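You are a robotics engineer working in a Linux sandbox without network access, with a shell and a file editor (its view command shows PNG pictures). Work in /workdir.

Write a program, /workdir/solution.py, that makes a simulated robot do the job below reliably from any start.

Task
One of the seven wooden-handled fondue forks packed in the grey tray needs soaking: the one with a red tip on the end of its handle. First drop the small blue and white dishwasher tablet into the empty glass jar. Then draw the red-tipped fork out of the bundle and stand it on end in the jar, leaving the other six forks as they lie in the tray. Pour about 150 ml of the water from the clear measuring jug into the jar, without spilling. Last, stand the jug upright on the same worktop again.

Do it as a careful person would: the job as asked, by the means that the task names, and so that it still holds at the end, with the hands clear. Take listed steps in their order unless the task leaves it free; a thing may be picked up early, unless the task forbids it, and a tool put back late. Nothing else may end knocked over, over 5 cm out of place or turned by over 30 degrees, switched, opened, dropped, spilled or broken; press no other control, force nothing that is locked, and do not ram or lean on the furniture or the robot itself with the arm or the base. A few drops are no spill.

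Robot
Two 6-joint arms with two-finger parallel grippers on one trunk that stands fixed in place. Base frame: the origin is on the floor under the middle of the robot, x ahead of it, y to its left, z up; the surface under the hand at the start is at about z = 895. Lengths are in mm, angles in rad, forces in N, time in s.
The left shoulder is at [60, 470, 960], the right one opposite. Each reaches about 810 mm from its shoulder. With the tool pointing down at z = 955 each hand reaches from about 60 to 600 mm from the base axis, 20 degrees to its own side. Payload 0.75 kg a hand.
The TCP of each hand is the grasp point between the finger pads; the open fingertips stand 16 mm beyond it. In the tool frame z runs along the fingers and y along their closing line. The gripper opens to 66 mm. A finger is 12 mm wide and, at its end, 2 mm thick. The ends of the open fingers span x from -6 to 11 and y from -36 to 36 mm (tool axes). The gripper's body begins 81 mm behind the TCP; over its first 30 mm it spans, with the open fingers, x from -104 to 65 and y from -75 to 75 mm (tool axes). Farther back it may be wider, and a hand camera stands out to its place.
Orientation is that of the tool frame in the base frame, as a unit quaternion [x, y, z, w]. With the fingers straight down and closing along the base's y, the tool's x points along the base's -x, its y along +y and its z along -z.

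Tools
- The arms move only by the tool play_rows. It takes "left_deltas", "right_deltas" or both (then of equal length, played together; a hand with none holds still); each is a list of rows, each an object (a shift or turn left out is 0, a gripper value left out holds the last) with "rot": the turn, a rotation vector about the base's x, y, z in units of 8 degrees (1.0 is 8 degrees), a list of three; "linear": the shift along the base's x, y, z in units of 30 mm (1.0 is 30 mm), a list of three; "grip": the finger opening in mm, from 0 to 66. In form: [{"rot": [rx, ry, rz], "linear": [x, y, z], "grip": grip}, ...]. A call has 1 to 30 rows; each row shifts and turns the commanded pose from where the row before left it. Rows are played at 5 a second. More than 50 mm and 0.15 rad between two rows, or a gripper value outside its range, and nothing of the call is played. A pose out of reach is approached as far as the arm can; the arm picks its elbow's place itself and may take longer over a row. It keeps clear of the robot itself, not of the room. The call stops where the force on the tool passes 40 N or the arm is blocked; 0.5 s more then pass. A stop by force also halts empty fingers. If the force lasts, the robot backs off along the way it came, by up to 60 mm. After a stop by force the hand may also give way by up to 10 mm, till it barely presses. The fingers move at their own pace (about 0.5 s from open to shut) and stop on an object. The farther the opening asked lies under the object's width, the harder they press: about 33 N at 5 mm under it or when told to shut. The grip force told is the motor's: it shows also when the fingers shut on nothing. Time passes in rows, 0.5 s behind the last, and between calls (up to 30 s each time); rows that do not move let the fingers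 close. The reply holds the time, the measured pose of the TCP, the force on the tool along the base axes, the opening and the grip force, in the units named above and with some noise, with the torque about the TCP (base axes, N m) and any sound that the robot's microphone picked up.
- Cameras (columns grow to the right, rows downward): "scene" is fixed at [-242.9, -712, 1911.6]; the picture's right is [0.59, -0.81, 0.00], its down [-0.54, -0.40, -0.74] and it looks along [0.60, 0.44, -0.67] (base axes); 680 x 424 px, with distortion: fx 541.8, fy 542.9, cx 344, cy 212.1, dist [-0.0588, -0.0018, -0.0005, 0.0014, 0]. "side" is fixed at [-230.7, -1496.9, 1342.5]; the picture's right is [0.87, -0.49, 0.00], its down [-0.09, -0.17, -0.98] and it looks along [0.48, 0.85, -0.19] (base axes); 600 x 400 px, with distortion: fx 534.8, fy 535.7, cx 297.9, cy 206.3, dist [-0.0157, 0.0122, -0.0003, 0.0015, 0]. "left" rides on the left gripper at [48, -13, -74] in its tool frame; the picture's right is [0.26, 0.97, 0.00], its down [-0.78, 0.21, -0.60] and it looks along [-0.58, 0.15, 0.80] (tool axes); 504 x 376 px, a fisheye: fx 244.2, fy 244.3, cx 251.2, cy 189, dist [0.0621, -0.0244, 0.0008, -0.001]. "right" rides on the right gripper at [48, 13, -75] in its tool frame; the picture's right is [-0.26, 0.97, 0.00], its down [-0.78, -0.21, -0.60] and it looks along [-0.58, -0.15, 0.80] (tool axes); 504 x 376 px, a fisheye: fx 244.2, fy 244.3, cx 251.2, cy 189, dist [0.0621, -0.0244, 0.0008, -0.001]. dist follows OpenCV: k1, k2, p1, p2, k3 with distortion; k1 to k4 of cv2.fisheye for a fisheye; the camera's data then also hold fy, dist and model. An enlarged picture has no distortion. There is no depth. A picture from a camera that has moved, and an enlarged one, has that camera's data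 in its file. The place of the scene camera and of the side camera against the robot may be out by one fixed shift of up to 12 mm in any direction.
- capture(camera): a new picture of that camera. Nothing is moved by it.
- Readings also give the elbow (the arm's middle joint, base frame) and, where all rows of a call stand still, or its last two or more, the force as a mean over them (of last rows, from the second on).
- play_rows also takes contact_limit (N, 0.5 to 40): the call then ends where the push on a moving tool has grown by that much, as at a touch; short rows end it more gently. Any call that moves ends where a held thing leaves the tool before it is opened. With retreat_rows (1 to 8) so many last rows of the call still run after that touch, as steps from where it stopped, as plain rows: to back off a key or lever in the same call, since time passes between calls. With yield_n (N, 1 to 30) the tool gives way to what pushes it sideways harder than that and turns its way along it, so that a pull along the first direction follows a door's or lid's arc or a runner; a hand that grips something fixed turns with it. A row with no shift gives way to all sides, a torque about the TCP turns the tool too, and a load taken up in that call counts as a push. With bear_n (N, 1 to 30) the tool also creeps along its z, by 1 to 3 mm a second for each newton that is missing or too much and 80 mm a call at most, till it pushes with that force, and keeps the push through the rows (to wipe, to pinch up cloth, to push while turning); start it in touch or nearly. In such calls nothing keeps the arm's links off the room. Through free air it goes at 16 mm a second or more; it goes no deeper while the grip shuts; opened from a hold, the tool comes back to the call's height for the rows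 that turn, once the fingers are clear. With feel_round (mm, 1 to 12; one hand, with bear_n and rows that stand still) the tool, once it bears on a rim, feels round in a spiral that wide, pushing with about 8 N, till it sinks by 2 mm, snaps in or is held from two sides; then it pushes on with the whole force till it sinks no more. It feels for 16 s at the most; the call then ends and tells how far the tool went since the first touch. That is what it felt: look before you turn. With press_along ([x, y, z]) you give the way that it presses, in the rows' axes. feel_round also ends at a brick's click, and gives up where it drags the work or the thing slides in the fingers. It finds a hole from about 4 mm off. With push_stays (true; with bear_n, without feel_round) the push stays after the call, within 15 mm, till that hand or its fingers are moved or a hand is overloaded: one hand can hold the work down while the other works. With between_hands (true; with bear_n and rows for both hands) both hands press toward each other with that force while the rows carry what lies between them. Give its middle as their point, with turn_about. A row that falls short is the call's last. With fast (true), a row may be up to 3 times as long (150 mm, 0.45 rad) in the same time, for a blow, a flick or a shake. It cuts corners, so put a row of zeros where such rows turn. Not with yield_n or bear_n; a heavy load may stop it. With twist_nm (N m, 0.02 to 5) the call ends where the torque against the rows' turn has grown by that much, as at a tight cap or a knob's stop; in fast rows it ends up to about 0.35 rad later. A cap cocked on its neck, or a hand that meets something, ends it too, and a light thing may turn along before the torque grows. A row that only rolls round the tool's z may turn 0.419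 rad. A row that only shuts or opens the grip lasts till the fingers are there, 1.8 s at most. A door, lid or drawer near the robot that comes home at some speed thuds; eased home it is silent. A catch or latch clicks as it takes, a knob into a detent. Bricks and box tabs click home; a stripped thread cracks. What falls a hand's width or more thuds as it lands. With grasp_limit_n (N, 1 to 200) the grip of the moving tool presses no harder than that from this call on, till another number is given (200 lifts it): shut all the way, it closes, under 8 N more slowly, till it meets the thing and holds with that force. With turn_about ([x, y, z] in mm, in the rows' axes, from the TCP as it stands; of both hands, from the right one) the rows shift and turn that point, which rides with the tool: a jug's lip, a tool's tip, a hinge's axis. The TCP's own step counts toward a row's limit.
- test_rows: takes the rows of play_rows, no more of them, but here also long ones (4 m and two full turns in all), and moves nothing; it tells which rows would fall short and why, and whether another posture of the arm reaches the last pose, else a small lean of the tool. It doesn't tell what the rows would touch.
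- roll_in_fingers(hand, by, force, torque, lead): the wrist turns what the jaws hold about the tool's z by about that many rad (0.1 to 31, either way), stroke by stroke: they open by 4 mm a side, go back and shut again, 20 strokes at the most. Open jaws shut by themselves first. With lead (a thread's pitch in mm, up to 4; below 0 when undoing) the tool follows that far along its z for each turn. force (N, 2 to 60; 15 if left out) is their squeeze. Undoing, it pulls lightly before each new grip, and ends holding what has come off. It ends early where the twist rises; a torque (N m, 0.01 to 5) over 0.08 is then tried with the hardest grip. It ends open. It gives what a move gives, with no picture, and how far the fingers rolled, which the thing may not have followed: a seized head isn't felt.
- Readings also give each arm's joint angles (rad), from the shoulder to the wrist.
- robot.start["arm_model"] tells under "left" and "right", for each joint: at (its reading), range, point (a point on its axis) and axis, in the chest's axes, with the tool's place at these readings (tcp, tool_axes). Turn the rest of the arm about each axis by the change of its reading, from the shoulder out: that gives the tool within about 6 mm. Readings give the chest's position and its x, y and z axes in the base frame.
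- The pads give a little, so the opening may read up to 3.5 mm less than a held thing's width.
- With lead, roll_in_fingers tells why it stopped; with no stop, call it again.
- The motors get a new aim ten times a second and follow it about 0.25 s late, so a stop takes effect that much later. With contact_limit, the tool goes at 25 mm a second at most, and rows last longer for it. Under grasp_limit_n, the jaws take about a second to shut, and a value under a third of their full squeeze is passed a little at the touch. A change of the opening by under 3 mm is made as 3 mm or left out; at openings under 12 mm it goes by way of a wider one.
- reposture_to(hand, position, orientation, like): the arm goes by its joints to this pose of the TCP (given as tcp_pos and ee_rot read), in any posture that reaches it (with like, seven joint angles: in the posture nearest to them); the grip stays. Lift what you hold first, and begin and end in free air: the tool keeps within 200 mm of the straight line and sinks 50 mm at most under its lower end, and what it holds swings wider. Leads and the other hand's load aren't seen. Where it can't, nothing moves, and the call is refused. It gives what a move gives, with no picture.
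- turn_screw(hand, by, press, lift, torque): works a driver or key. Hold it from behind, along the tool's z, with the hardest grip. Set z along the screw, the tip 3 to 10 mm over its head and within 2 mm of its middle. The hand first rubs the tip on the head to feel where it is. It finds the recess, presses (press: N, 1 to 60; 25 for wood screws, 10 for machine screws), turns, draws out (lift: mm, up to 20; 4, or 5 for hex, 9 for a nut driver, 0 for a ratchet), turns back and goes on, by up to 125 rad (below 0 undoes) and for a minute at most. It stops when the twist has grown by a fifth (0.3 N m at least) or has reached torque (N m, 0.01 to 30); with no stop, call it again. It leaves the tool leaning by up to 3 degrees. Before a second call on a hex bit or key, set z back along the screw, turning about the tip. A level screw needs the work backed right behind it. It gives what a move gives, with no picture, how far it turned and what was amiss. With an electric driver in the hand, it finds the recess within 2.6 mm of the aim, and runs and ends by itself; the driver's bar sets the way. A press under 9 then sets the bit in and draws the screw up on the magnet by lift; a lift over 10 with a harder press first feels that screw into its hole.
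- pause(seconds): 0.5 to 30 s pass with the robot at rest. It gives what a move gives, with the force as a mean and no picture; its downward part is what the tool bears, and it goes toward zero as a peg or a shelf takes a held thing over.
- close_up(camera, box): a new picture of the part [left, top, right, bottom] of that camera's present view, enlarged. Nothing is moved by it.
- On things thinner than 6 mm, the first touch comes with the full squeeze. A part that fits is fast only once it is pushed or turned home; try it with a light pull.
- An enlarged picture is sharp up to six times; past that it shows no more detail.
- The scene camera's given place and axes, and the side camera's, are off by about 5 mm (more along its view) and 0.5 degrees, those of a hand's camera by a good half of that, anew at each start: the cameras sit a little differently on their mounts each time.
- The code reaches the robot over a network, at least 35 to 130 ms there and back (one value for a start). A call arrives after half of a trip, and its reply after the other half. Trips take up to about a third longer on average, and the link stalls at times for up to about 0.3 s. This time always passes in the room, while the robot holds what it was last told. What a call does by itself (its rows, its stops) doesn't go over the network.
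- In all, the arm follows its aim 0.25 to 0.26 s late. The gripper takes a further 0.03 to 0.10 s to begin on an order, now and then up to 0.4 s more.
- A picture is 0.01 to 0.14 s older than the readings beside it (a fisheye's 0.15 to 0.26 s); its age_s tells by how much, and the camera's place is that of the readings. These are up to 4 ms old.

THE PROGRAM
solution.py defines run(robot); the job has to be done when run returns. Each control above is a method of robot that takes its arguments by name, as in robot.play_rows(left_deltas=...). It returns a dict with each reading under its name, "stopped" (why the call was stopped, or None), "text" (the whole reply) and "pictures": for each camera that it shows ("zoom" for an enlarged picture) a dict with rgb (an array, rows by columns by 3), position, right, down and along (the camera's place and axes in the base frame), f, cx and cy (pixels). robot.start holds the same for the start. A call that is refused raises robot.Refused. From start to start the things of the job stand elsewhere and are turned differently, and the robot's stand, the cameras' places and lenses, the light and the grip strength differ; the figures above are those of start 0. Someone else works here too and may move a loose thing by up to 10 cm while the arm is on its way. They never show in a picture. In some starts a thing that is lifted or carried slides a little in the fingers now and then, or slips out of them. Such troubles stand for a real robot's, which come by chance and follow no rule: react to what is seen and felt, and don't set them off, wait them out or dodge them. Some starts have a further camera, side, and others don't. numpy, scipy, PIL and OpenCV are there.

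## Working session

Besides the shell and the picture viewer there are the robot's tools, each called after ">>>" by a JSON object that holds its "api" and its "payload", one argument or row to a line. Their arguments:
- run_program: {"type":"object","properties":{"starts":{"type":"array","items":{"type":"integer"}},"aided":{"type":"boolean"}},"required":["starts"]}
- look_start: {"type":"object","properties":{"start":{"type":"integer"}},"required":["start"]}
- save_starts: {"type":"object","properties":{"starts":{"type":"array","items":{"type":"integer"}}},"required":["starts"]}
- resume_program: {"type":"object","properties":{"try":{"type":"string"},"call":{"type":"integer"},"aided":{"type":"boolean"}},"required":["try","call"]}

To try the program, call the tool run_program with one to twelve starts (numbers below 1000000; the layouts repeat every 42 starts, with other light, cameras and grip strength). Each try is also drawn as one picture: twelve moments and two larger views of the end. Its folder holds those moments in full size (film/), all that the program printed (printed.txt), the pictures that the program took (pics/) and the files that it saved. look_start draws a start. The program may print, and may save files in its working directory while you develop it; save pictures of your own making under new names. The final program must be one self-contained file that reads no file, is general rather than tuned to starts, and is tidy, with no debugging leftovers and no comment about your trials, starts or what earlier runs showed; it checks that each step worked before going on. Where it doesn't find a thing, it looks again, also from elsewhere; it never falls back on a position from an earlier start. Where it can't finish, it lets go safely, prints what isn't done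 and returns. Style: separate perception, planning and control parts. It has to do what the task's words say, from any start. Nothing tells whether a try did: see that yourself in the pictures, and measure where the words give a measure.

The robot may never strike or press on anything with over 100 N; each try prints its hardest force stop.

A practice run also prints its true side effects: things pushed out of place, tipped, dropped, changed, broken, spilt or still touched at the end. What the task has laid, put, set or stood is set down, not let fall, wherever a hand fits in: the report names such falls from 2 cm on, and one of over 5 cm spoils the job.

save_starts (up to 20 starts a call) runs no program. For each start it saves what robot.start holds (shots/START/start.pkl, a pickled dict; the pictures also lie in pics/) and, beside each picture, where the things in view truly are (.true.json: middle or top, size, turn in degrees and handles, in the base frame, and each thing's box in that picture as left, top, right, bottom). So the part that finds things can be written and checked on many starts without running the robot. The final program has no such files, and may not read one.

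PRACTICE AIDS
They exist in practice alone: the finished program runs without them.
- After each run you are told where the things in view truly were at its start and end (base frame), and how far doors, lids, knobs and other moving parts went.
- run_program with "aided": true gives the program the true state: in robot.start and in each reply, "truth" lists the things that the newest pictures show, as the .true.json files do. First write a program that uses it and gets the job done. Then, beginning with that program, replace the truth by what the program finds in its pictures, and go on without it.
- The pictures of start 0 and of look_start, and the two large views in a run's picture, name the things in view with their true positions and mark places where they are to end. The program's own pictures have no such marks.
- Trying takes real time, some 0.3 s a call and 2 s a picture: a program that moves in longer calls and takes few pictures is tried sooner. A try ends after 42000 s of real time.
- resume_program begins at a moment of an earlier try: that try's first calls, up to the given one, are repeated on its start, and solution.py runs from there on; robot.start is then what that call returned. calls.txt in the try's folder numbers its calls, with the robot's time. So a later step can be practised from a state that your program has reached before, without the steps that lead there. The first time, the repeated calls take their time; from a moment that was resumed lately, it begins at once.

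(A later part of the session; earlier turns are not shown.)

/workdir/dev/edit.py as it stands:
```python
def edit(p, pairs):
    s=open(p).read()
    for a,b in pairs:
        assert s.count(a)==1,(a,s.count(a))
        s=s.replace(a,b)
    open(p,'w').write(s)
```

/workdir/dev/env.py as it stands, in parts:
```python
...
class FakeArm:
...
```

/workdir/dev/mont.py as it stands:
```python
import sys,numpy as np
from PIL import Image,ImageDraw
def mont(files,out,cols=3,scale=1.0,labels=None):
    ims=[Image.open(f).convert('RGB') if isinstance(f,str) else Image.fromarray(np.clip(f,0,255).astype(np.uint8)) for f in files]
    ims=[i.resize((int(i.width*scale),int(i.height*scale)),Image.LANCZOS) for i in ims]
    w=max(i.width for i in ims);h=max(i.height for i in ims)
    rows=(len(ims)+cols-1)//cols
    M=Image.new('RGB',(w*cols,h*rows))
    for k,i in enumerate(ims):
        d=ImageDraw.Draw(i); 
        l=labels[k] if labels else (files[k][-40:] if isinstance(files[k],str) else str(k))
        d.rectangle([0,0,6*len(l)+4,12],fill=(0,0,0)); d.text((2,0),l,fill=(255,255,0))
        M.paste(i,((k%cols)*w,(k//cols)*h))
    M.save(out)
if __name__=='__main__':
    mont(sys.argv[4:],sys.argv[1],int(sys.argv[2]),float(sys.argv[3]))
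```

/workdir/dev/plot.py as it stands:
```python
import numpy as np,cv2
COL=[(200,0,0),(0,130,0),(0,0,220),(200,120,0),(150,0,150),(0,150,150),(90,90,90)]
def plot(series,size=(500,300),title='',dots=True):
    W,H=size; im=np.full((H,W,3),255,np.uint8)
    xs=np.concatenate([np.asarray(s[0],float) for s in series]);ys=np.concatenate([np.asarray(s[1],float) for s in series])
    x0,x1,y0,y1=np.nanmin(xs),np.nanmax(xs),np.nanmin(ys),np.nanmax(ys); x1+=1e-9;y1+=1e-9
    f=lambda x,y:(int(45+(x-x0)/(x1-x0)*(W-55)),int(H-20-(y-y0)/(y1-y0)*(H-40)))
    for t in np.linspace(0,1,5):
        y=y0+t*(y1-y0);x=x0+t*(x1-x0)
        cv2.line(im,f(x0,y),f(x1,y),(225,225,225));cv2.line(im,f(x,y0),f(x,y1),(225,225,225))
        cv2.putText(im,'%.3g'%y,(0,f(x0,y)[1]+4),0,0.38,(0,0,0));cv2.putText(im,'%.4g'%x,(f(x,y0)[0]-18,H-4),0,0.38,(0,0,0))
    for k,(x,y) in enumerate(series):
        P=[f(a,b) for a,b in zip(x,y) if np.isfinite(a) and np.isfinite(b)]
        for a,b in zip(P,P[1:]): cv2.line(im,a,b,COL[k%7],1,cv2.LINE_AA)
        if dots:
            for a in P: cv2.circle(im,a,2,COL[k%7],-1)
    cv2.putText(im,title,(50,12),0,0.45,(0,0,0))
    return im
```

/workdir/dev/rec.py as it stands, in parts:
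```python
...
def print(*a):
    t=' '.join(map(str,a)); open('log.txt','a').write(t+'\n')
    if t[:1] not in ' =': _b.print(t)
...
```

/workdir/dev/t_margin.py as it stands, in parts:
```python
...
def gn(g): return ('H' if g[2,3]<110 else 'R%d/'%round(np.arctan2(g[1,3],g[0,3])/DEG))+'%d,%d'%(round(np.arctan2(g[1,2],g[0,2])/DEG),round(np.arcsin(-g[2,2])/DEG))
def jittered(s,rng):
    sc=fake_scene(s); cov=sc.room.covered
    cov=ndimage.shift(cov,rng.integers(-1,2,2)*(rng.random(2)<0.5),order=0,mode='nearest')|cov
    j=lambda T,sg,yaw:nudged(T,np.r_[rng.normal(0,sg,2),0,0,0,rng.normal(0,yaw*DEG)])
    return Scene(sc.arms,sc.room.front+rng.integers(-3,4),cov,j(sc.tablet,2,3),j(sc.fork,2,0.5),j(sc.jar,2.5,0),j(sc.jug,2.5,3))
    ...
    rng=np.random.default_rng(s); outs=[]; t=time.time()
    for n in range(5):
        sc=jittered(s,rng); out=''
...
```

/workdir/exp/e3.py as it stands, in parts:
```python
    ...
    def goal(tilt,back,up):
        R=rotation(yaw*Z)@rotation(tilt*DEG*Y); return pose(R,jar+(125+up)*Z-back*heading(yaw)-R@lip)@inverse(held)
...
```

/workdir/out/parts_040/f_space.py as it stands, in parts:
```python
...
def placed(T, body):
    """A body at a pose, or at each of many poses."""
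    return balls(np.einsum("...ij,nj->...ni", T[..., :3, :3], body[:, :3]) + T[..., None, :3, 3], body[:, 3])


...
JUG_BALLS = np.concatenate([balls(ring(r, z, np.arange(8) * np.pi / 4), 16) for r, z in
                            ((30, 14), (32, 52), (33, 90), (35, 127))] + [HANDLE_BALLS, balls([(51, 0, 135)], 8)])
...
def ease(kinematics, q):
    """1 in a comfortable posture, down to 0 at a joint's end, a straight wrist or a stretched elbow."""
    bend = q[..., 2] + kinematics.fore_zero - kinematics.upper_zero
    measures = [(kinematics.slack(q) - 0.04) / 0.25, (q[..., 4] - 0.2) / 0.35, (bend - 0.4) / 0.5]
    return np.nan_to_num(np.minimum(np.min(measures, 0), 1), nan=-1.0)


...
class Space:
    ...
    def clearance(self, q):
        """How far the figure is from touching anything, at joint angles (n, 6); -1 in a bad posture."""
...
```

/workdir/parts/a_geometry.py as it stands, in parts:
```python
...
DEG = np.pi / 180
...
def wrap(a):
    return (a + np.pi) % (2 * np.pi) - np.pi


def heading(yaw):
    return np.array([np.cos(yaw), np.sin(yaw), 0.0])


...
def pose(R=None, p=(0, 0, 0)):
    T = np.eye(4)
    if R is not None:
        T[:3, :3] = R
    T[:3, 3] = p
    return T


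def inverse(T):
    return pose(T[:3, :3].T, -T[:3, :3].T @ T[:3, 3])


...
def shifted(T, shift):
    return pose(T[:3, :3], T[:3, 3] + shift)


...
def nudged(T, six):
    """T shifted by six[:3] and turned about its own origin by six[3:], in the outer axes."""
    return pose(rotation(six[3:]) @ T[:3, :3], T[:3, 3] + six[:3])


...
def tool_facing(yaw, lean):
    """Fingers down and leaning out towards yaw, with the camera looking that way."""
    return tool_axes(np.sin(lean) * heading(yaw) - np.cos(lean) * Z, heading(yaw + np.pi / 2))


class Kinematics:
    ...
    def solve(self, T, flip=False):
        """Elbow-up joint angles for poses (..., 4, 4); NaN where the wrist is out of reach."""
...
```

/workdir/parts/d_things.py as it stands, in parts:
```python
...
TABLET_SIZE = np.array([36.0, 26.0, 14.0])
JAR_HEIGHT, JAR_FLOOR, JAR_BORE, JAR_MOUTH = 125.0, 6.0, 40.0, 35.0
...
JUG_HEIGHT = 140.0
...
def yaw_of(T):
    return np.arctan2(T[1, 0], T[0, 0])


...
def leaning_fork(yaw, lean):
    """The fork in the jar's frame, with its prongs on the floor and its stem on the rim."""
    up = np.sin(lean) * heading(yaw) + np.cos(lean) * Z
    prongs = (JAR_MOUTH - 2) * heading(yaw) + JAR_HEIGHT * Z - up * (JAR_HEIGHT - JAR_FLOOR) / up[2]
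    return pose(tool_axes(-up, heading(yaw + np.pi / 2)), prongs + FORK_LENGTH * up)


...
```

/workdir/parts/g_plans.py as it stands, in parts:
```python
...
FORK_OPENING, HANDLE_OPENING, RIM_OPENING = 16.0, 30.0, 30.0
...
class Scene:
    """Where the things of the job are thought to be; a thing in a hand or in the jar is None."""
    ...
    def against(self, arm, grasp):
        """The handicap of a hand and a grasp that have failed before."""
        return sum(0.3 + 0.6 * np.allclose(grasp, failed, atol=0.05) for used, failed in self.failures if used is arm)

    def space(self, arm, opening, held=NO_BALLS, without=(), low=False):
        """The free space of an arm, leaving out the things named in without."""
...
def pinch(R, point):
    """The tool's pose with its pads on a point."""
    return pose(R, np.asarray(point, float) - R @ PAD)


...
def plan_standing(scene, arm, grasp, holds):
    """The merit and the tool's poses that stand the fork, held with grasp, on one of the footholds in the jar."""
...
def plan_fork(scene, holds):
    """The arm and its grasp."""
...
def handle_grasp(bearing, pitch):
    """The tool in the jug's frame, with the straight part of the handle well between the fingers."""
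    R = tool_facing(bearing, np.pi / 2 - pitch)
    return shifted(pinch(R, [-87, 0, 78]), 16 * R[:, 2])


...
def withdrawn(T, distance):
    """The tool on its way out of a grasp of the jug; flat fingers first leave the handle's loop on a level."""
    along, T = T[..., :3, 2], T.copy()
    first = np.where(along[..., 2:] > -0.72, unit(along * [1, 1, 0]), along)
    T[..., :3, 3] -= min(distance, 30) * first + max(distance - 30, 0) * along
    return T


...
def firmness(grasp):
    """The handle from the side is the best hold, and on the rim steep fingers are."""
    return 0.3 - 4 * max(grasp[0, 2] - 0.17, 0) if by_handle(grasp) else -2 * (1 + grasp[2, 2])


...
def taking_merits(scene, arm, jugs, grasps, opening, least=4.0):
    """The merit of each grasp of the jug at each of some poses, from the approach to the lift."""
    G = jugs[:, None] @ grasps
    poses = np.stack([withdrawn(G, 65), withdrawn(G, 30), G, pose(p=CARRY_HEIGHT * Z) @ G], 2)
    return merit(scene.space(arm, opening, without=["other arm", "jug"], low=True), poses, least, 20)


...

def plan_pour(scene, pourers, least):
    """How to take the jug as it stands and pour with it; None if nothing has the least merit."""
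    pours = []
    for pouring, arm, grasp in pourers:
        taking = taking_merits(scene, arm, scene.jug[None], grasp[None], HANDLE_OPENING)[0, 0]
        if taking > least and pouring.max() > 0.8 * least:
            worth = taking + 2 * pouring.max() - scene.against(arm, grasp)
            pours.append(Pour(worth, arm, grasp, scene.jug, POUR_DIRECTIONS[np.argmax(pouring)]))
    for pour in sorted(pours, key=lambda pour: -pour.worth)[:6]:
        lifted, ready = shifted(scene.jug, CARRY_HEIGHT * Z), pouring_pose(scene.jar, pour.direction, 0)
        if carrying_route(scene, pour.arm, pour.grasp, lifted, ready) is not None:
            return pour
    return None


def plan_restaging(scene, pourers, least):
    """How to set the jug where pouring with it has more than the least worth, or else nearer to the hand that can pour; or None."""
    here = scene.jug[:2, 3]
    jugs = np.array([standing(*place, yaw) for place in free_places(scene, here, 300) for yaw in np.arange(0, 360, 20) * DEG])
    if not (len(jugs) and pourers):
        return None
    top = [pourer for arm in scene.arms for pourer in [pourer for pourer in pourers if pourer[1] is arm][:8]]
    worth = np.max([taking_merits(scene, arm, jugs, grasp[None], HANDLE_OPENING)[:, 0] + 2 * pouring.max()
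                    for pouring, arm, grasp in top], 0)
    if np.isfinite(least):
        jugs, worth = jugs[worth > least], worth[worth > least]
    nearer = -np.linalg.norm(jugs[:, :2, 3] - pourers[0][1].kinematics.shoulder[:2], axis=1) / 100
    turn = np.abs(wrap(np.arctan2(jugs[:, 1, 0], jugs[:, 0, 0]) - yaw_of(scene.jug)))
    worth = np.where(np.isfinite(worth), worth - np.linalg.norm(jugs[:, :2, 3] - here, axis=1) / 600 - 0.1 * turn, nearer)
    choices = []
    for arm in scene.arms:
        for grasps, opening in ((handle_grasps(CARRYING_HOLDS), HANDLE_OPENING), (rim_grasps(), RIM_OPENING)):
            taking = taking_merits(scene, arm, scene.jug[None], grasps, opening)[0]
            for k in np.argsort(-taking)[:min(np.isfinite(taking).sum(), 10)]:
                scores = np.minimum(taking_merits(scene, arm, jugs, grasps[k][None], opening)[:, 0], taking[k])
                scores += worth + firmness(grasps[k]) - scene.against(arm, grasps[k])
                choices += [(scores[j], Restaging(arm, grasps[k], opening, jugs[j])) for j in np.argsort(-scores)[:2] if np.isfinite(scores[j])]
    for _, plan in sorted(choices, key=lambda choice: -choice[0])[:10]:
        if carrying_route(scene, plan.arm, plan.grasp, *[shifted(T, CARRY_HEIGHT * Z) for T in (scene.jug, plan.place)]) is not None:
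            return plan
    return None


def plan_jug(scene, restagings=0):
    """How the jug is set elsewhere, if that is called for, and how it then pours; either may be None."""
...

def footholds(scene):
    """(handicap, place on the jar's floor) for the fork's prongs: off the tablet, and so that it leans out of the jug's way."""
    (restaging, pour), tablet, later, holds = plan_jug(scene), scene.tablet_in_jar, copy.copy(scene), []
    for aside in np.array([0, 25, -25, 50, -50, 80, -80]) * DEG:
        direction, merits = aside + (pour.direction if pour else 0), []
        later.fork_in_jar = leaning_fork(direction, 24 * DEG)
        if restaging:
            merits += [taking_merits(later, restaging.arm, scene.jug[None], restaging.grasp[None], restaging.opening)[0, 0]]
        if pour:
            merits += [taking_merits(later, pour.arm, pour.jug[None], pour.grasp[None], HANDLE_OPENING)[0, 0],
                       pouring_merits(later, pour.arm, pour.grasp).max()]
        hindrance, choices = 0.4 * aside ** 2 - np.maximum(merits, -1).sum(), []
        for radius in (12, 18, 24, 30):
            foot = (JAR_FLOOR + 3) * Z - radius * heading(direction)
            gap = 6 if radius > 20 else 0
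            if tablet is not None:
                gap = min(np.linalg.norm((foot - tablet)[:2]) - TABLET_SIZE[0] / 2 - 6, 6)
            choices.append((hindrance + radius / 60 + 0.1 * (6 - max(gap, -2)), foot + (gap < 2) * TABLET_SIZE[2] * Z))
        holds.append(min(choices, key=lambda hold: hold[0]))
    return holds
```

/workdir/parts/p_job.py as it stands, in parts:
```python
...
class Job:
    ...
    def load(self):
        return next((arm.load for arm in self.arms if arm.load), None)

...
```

```bash
cd /workdir && export OMP_NUM_THREADS=1 && cat > dev/t_m4.py <<'EOF'
src=open('/workdir/dev/t_margin.py').read().split('for s in (map')[0]; exec(src)
_cr=carrying_route; verbose=False
def carrying_route(scene,arm,grasp,start,goal):
    t=time.time(); r=_cr(scene,arm,grasp,start,goal)
    if verbose:
        sp=scene.space(arm,10,placed(inverse(grasp),JUG_BALLS),without=['jug'])
        q=arm.kinematics.solve(np.array([start,goal])@grasp)
        print('       route',arm.side[0],gn(grasp),goal[:3,3].round(),round(yaw_of(goal)/DEG),r is not None,sp.clearance(q).round(),ease(arm.kinematics,q).round(2),(q/DEG).round().astype(int).tolist(),'%.1fs'%(time.time()-t))
    return r
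s=int(sys.argv[1]); rng=np.random.default_rng(s)
for n in range(int(sys.argv[2])+1):
        verbose=False
        sc=jittered(s,rng); sc.tablet_in_jar=np.r_[rng.uniform(-14,14,2),0]; holds=footholds(sc)
        p=plan_fork(sc,holds)
        poses=plan_standing(sc,*p,holds)[1]; sc.fork_in_jar=inverse(sc.jar)@poses[3]@inverse(p[1]); print('--',n,'jar',sc.jar[:2,3].round(),'tip',sc.fork_in_jar[:3,3].round())
        verbose=n==int(sys.argv[2])
        for k in range(4):
            if verbose: print('  jug',sc.jug[:2,3].round(),round(yaw_of(sc.jug)/DEG)); pickle.dump((sc.room.front,sc.room.covered,sc.jar,sc.jug,sc.fork_in_jar),open('out/sc%d_%d.pkl'%(s,k),'wb'))
            r,p=plan_jug(sc,k)
            if r is None: break
            sc.jug=nudged(r[3],np.r_[rng.normal(0,3,2),0,0,0,rng.normal(0,4*DEG)])
EOF
python3 dev/t_m4.py 32 0 > out/a.txt 2>&1 & (python3 dev/t_m4.py 18 0; python3 dev/t_m4.py 37 2) > out/b.txt 2>&1; wait; cat out/a.txt out/b.txt | cut -c1-170
```

```text
-- 0 jar [388. 139.] tip [ 31. -66. 235.]
  jug [484. -68.] -99
       route r R-122/155,50 [484. -98. 980.] -100 True [38. 38.] [1. 1.] [[46, 20, 63, 8, 58, -13], [43, 15, 70, 9, 56, -14]] 0.0s
       route l H90,30 [388. 262. 975.] -90 False [ 9. 32.] [0.64 1.  ] [[-59, 38, 53, 53, 55, -67], [-37, -26, 136, 66, 34, -82]] 2.1s
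       route l H90,40 [388. 262. 975.] -90 False [12. 32.] [0.14 1.  ] [[-57, 43, 38, 38, 65, -53], [-33, -24, 130, 43, 38, -59]] 1.9s
       route l H100,30 [388. 262. 975.] -90 True [10. 32.] [0.15 1.  ] [[-60, 46, 38, 54, 68, -69], [-42, -22, 133, 68, 47, -92]] 0.6s
  jug [ 482. -102.] -95
       route l H90,30 [388. 262. 975.] -90 False [ 6. 32.] [0.48 1.  ] [[-61, 41, 48, 54, 62, -70], [-37, -26, 136, 66, 34, -82]] 3.0s
       route l H80,40 [388. 262. 975.] -90 False [ 9. 32.] [0.41 0.91] [[-57, 39, 46, 37, 60, -51], [-27, -27, 131, 27, 30, -36]] 2.0s
       route l H90,30 [388. 262. 975.] -90 False [ 6. 32.] [0.48 1.  ] [[-61, 41, 48, 54, 62, -70], [-37, -26, 136, 66, 34, -82]] 3.1s
       route l H80,40 [388. 262. 975.] -90 False [ 9. 32.] [0.41 0.91] [[-57, 39, 46, 37, 60, -51], [-27, -27, 131, 27, 30, -36]] 2.0s
       route r R47/130,50 [ 482. -102.  980.] -100 True [38. 38.] [1. 1.] [[37, 15, 70, -1, 55, 2], [38, 14, 71, -6, 55, 10]] 0.0s
       route l H90,30 [388. 262. 975.] -90 False [10. 32.] [0.61 1.  ] [[-59, 39, 52, 53, 55, -67], [-37, -26, 136, 66, 34, -82]] 2.3s
       route l H90,40 [388. 262. 975.] -90 False [13. 32.] [0.09 1.  ] [[-57, 44, 37, 38, 66, -53], [-33, -24, 130, 43, 38, -59]] 2.1s
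       route l H100,30 [388. 262. 975.] -90 False [12. 32.] [0.09 1.  ] [[-61, 47, 37, 54, 69, -68], [-42, -22, 133, 68, 47, -92]] 3.2s
  jug [ 481. -101.] -102
       route l H90,30 [388. 262. 975.] -90 False [13. 32.] [0.67 1.  ] [[-58, 38, 53, 52, 52, -65], [-37, -26, 136, 66, 34, -82]] 2.1s
       route l H100,30 [388. 262. 975.] -90 False [13. 32.] [0.21 1.  ] [[-60, 45, 40, 54, 65, -68], [-42, -22, 133, 68, 47, -92]] 2.9s
       route l H90,40 [388. 262. 975.] -90 False [16. 32.] [0.16 1.  ] [[-57, 43, 39, 37, 64, -51], [-33, -24, 130, 43, 38, -59]] 2.2s
       route l H90,30 [388. 262. 975.] -90 False [13. 32.] [0.67 1.  ] [[-58, 38, 53, 52, 52, -65], [-37, -26, 136, 66, 34, -82]] 2.2s
       route l H100,30 [388. 262. 975.] -90 False [13. 32.] [0.21 1.  ] [[-60, 45, 40, 54, 65, -68], [-42, -22, 133, 68, 47, -92]] 3.0s
       route l H90,40 [388. 262. 975.] -90 False [16. 32.] [0.16 1.  ] [[-57, 43, 39, 37, 64, -51], [-33, -24, 130, 43, 38, -59]] 2.0s
       route r R47/130,50 [ 481. -101.  980.] -100 True [38. 38.] [1. 1.] [[39, 14, 71, -9, 56, 14], [38, 14, 71, -7, 55, 10]] 0.0s
       route l H90,30 [388. 262. 975.] -90 False [ 9. 32.] [0.62 1.  ] [[-59, 38, 52, 53, 55, -67], [-37, -26, 136, 66, 34, -82]] 2.0s
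       route l H90,40 [388. 262. 975.] -90 False [12. 32.] [0.11 1.  ] [[-58, 43, 37, 38, 66, -53], [-33, -24, 130, 43, 38, -59]] 1.9s
       route l H100,30 [388. 262. 975.] -90 False [12. 32.] [0.11 1.  ] [[-61, 46, 37, 54, 69, -69], [-42, -22, 133, 68, 47, -92]] 3.2s
  jug [ 479. -103.] -97
       route l H90,30 [388. 262. 975.] -90 True [ 6. 32.] [0.56 1.  ] [[-60, 39, 50, 54, 59, -69], [-37, -26, 136, 66, 34, -82]] 0.7s
-- 0 jar [507. 158.] tip [ 66.  31. 235.]
  jug [ 662. -153.] -2
       route r H80,40 [572. -93. 980.] 0 True [14. 38.] [0.72 1.  ] [[20, 34, 55, 45, 67, -66], [30, 21, 75, 45, 56, -66]] 0.0s
  jug [572. -92.] 0
       route r H80,40 [572. -92. 980.] 0 True [37. 37.] [1. 1.] [[30, 22, 75, 45, 56, -66], [30, 22, 75, 45, 56, -66]] 0.0s
  jug [572. -94.] 1
       route r H90,40 [392.  86. 980.] 0 True [38. 38.] [1. 1.] [[28, 26, 68, 48, 67, -74], [59, 25, 70, 34, 45, -46]] 0.0s
       route l H-90,20 [384. 158. 975.] 0 True [38. 32.] [1. 1.] [[-40, -2, 118, -87, 46, 108], [-29, -10, 128, -84, 56, 112]] 0.0s
  jug [392.  86.] 0
       route l H-90,20 [384. 158. 975.] 0 True [38. 32.] [1. 1.] [[-40, -2, 118, -87, 46, 108], [-29, -10, 128, -84, 56, 112]] 0.0s
-- 0 jar [523. 149.] tip [ 54.  54. 231.]
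-- 1 jar [527. 147.] tip [ 72.  26. 231.]
-- 2 jar [532. 146.] tip [ -6.  74. 254.]
  jug [563. -26.] 12
```

```bash
cd /workdir && export OMP_NUM_THREADS=1 && cat > dev/t_det.py <<'EOF'
exec(open('/workdir/dev/env.py').read())
front,cov,jar,jug,fij=pickle.load(open(sys.argv[1],'rb'))
sc=Scene([FakeArm('right'),FakeArm('left')],front,cov,None,None,jar,jug); sc.fork_in_jar=fij if len(sys.argv)<3 else None
def det(arm,g):
    G=jug@g; poses=np.array([withdrawn(G,65),withdrawn(G,30),G,pose(p=85*Z)@G]); q=arm.kinematics.solve(poses)
    sp=sc.space(arm,30,without=['other arm','jug'],low=True)
    e=ease(arm.kinematics,q)
    return e.round(2).tolist(), (sp.clearance(np.nan_to_num(q)).round().tolist())
for arm in sc.arms:
  print(arm.side, np.linalg.norm(arm.kinematics.shoulder[:2]-jug[:2,3]))
  for b in (-90,-80,-68,-60,60,68,75,80,90):
    for p in (20,30,40,50):
        e,c=det(arm,handle_grasp(b*DEG,p*DEG))
        if min(e)>0 and min(c)>-10: print('  H',b,p,e,c)
  for place in (40,65,90,115,140,-40,-65,-90,-115,-140):
    for side in (-1,1):
        for lean in (40,50,60):
            R = tool_facing(place*DEG + side * np.pi / 2, lean*DEG)
            g=shifted(pinch(R, 46 * heading(place*DEG) + (JUG_HEIGHT - 10) * Z), 14 * R[:, 2])
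            e,c=det(arm,g)
            if min(e)>0 and min(c)>-10: print('  R',place,side,lean,e,c)
EOF
python3 dev/t_det.py out/sc37_0.pkl nofork
```

```text
right 671.0688379756627
  H 60 20 [1.0, 1.0, 1.0, 1.0] [7.0, -5.0, -5.0, 80.0]
  H 60 30 [1.0, 1.0, 1.0, 1.0] [28.0, 10.0, 10.0, 93.0]
  H 60 40 [1.0, 1.0, 1.0, 1.0] [38.0, 16.0, 19.0, 90.0]
  H 60 50 [1.0, 1.0, 1.0, 0.92] [64.0, 37.0, 17.0, 85.0]
  H 68 20 [1.0, 1.0, 1.0, 1.0] [10.0, -5.0, -5.0, 80.0]
  H 68 30 [1.0, 1.0, 1.0, 1.0] [29.0, 10.0, 10.0, 90.0]
  H 68 40 [1.0, 1.0, 1.0, 1.0] [38.0, 16.0, 18.0, 87.0]
  H 68 50 [1.0, 1.0, 1.0, 0.77] [64.0, 37.0, 16.0, 82.0]
  H 75 20 [1.0, 1.0, 1.0, 1.0] [14.0, -5.0, -5.0, 80.0]
  H 75 30 [1.0, 1.0, 1.0, 1.0] [32.0, 10.0, 10.0, 87.0]
  H 75 40 [1.0, 1.0, 1.0, 0.99] [39.0, 17.0, 17.0, 84.0]
  H 75 50 [1.0, 1.0, 1.0, 0.59] [64.0, 37.0, 15.0, 79.0]
  H 80 20 [1.0, 1.0, 1.0, 1.0] [20.0, 1.0, -0.0, 80.0]
  H 80 30 [1.0, 1.0, 1.0, 1.0] [35.0, 13.0, 13.0, 83.0]
  H 80 40 [1.0, 1.0, 1.0, 0.84] [39.0, 17.0, 17.0, 81.0]
  H 80 50 [1.0, 1.0, 0.99, 0.44] [64.0, 37.0, 15.0, 77.0]
  H 90 20 [1.0, 1.0, 1.0, 0.99] [37.0, 19.0, 13.0, 72.0]
  H 90 30 [1.0, 1.0, 1.0, 0.76] [39.0, 21.0, 19.0, 73.0]
  H 90 40 [1.0, 1.0, 0.95, 0.45] [42.0, 19.0, 16.0, 75.0]
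  R 115 -1 60 [0.37, 0.38, 0.55, 0.59] [80.0, 63.0, 63.0, 83.0]
  R 140 -1 50 [1.0, 1.0, 0.89, 0.19] [93.0, 79.0, 75.0, 76.0]
  R 140 -1 60 [0.8, 0.75, 0.82, 0.79] [80.0, 63.0, 64.0, 79.0]
  R -65 1 50 [1.0, 1.0, 0.82, 0.06] [74.0, 53.0, 29.0, 29.0]
  R -65 1 60 [0.14, 0.16, 0.36, 0.74] [76.0, 52.0, 28.0, 28.0]
  R -90 1 50 [1.0, 1.0, 0.83, 0.09] [90.0, 79.0, 51.0, 51.0]
  R -90 1 60 [1.0, 1.0, 1.0, 0.71] [80.0, 63.0, 50.0, 50.0]
left 706.2584268063379
  H -90 30 [1.0, 1.0, 1.0, 0.82] [-3.0, 10.0, 10.0, 82.0]
  H -90 40 [1.0, 1.0, 0.85, 0.32] [15.0, 16.0, 18.0, 87.0]
  H -80 20 [0.72, 0.62, 0.51, 0.59] [0.0, -5.0, -5.0, 69.0]
  H -80 30 [0.59, 0.54, 0.58, 1.0] [6.0, 10.0, 10.0, 81.0]
  H -80 40 [1.0, 0.97, 1.0, 0.56] [20.0, 16.0, 20.0, 90.0]
  H -68 40 [0.6, 0.59, 0.81, 0.68] [35.0, 16.0, 22.0, 92.0]
  H -60 40 [0.58, 0.56, 0.79, 0.69] [38.0, 16.0, 23.0, 92.0]
  R 40 -1 60 [0.35, 0.41, 0.67, 0.08] [22.0, 22.0, 25.0, 25.0]
```

```bash
cd /workdir && export OMP_NUM_THREADS=1 && python3 - <<'EOF'
exec(open('dev/edit.py').read())
p='parts/g_plans.py'
s=open(p).read()
a=s.index('def footholds(')
s=s[:a]+'''def footholds(scene):
    """(handicap, place on the jar's floor) for the fork's prongs: off the tablet, and so that it leans out of the jug's way."""
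    tablet, later, holds = scene.tablet_in_jar, copy.copy(scene), []
    for direction in np.arange(0, 360, 30) * DEG:
        later.fork_in_jar = leaning_fork(direction, 24 * DEG)
        restaging, pour = plan_jug(later)
        hindrance = 0.3 * wrap(direction - pour.direction) ** 2 + bool(restaging) * (0.8 - firmness(restaging.grasp)) - pour.worth if pour else 0
        choices = []
        for radius in (12, 18, 24, 30):
            foot = (JAR_FLOOR + 3) * Z - radius * heading(direction)
            gap = 6 if radius > 20 else 0
            if tablet is not None:
                gap = min(np.linalg.norm((foot - tablet)[:2]) - TABLET_SIZE[0] / 2 - 6, 6)
            choices.append((hindrance + radius / 60 + 0.1 * (6 - max(gap, -2)), foot + (gap < 2) * TABLET_SIZE[2] * Z))
        holds.append(min(choices, key=lambda hold: hold[0]))
    return holds
'''
s=s.replace('''        hindrance = 0.3 * wrap(direction - pour.direction) ** 2 + bool(restaging) * (0.8 - firmness(restaging.grasp)) - pour.worth if pour else 0
        choices = []
''','''        hindrance, choices = 0.3 * wrap(direction - pour.direction) ** 2 - pour.worth if pour else 0, []
        hindrance += 0.9 - firmness(restaging.grasp) if restaging else 0
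''')
open(p,'w').write(s)
edit(p,[('''    if np.isfinite(least):
        jugs, worth = jugs[worth > least], worth[worth > least]
    nearer = -np.linalg.norm(jugs[:, :2, 3] - pourers[0][1].kinematics.shoulder[:2], axis=1) / 100
    turn = np.abs(wrap(np.arctan2(jugs[:, 1, 0], jugs[:, 0, 0]) - yaw_of(scene.jug)))
    worth = np.where(np.isfinite(worth), worth - np.linalg.norm(jugs[:, :2, 3] - here, axis=1) / 600 - 0.1 * turn, nearer)
''','''    nearer = -np.linalg.norm(jugs[:, :2, 3] - pourers[0][1].kinematics.shoulder[:2], axis=1) / 100
    shift = np.linalg.norm(jugs[:, :2, 3] - here, axis=1)
    turn = np.abs(wrap(np.arctan2(jugs[:, 1, 0], jugs[:, 0, 0]) - yaw_of(scene.jug)))
    useful = (worth >= least) & ((shift > 20) | (turn > 15 * DEG))
    jugs, worth = jugs[useful], np.where(np.isfinite(worth), worth - shift / 600 - 0.1 * turn, nearer)[useful]
'''),
('''            worth = taking + 2 * pouring.max() - scene.against(arm, grasp)
''','''            worth = joint_worth(taking, pouring.max()) - scene.against(arm, grasp)
'''),
('''    worth = np.max([taking_merits(scene, arm, jugs, grasp[None], HANDLE_OPENING)[:, 0] + 2 * pouring.max()
''','''    worth = np.max([joint_worth(taking_merits(scene, arm, jugs, grasp[None], HANDLE_OPENING)[:, 0], pouring.max())
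'''),
('''def plan_pour(scene''','''def joint_worth(taking, pouring):
    """Of two merits that both are needed, the lesser counts twice."""
    return taking + pouring + np.minimum(taking, pouring)


def plan_pour(scene'''),
])
edit('dev/t_margin.py',[("        for k in range(4):\n","        out+='[%d] '%round(np.arctan2(*sc.fork_in_jar[1::-1,3])/DEG)\n        for k in range(4):\n"),("for n in range(5)","for n in range(int(os.environ.get('N',5)))")])
EOF
N=3 timeout 570 python3 dev/t_margin.py 37 18 33 29 15 35 41 > out/a.txt 2>&1 & N=3 timeout 570 python3 dev/t_margin.py 32 0 4 19 21 > out/b.txt 2>&1; wait; cat out/a.txt out/b.txt
```

```text
37 [30] rH75,35>lH-90,40 5.3 | [-90] lH-68,40>lH90,20 5.9 | [30] rH80,40>lH-90,40 5.8 17s
18 [150] NOPOUR | [-90] rH80,20>lH80,30 5.4 | [-180] NOPOUR 19s
33 [30] rH-80,40>lH-90,40 5.4 | [30] rH-80,40>lH-90,40 5.4 | [30] rH-80,40>lH-90,40 5.4 32s
29 [0] lH-75,35>lH-90,40 5.5 | [0] lH-80,30 3.9 | [0] lH-75,35>lH-80,40 5.0 14s
15 [-90] rH100,30>lH100,20 5.7 | [-90] rH100,30>lH90,20 5.7 | [-90] rH100,30>lH100,20 5.7 17s
35 [-60] lH-100,30>lH90,30 5.8 | [0] rH-80,40>lH-100,20 4.3 | [-90] lH-100,30>lH90,20 5.7 46s
41 [0] rH-68,40>lH-80,40 5.6 | [0] rH-100,30>lH-90,40 5.5 | [-30] rH-90,40>lH-90,40 5.4 46s
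32 [0] rR-122/155,50>rH100,20 4.8 | [0] rR-122/155,50>rH100,20 4.6 | [0] rR-122/155,50>rH100,20 4.8 38s
0 [-30] rR-97/-180,50>lH90,20 5.0 | [150] rR-47/-130,50>rH-90,20 3.9 | [-60] rR-97/-180,50>lH80,20>lH80,30 5.3 80s
4 [30] lR47/130,50>lH-80,40 5.3 | [30] lR47/130,50>lH-80,40 5.7 | [30] rH-90,30>lH-80,40 5.4 25s
19 [-90] rR-72/-155,50>lH90,40 5.3 | [-90] rR-72/-155,50>lH80,40>lH80,40 4.8 | [-90] rR-72/-155,50>lH80,40 5.5 107s
21 [-120] rR-97/-180,50>lH90,20 5.8 | [-120] rR72/155,50>lH100,20 5.5 | [-120] rR72/155,50>lH100,20 5.4 40s
```

```bash
cd /workdir && ls parts dev exp && wc -l parts/* && cat dev/build.sh
```

```text
dev:
build.sh
calls.py
edit.py
env.py
mk_looks.py
mont.py
old_replay.py
pics.py
plot.py
rec.py
replay.py
sub.py
summ.py
summ2.py
t1.py
t_29.py
t_29b.py
t_ba.py
t_band.py
t_cab.py
t_cal.py
t_det.py
t_find.py
t_find2.py
t_find3.py
t_find4.py
t_fing.py
t_fing2.py
t_fork.py
t_fric.py
t_grain.py
t_hand.py
t_held.py
t_jar.py
t_jar2.py
t_jar3.py
t_jar4.py
t_kin.py
t_lag.py
t_loc.py
t_lv0.py
t_lv1.py
t_lv2.py
t_lv3.py
t_m2.py
t_m3.py
t_m4.py
t_margin.py
t_mem.py
t_model.py
t_model2.py
t_model3.py
t_model4.py
t_p2.py
t_plan.py
t_post.py
t_prof.py
t_puddle.py
t_refind.py
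t_refind2.py
t_stand.py
t_survey.py
t_tau.py
t_tau2.py
t_true.py
t_v.py
t_w.py
t_wire.py
t_wire2.py
t_yaw.py
zooms.py

exp:
base.py
collect.py
e1.py
e10.py
e11.py
e12.py
e13.py
e14.py
e15.py
e16.py
e17.py
e18.py
e2.py
e3.py
e3h.py
e4.py
e5.py
e6.py
e7.py
e8.py
fric.py
prof.py
survey.py
truth.py

parts:
a_geometry.py
b_outline.py
c_worktop.py
d_things.py
e_water.py
f_space.py
g_plans.py
h_posts.py
m_arm.py
n_eyes.py
p_job.py
   256 parts/a_geometry.py
    83 parts/b_outline.py
   210 parts/c_worktop.py
   417 parts/d_things.py
    62 parts/e_water.py
   186 parts/f_space.py
   369 parts/g_plans.py
    56 parts/h_posts.py
   184 parts/m_arm.py
   123 parts/n_eyes.py
   460 parts/p_job.py
  2406 total
#!/bin/bash
cd /workdir; cat parts/*.py "$@" > solution.py; python3 -m py_compile solution.py && wc -l solution.py
```

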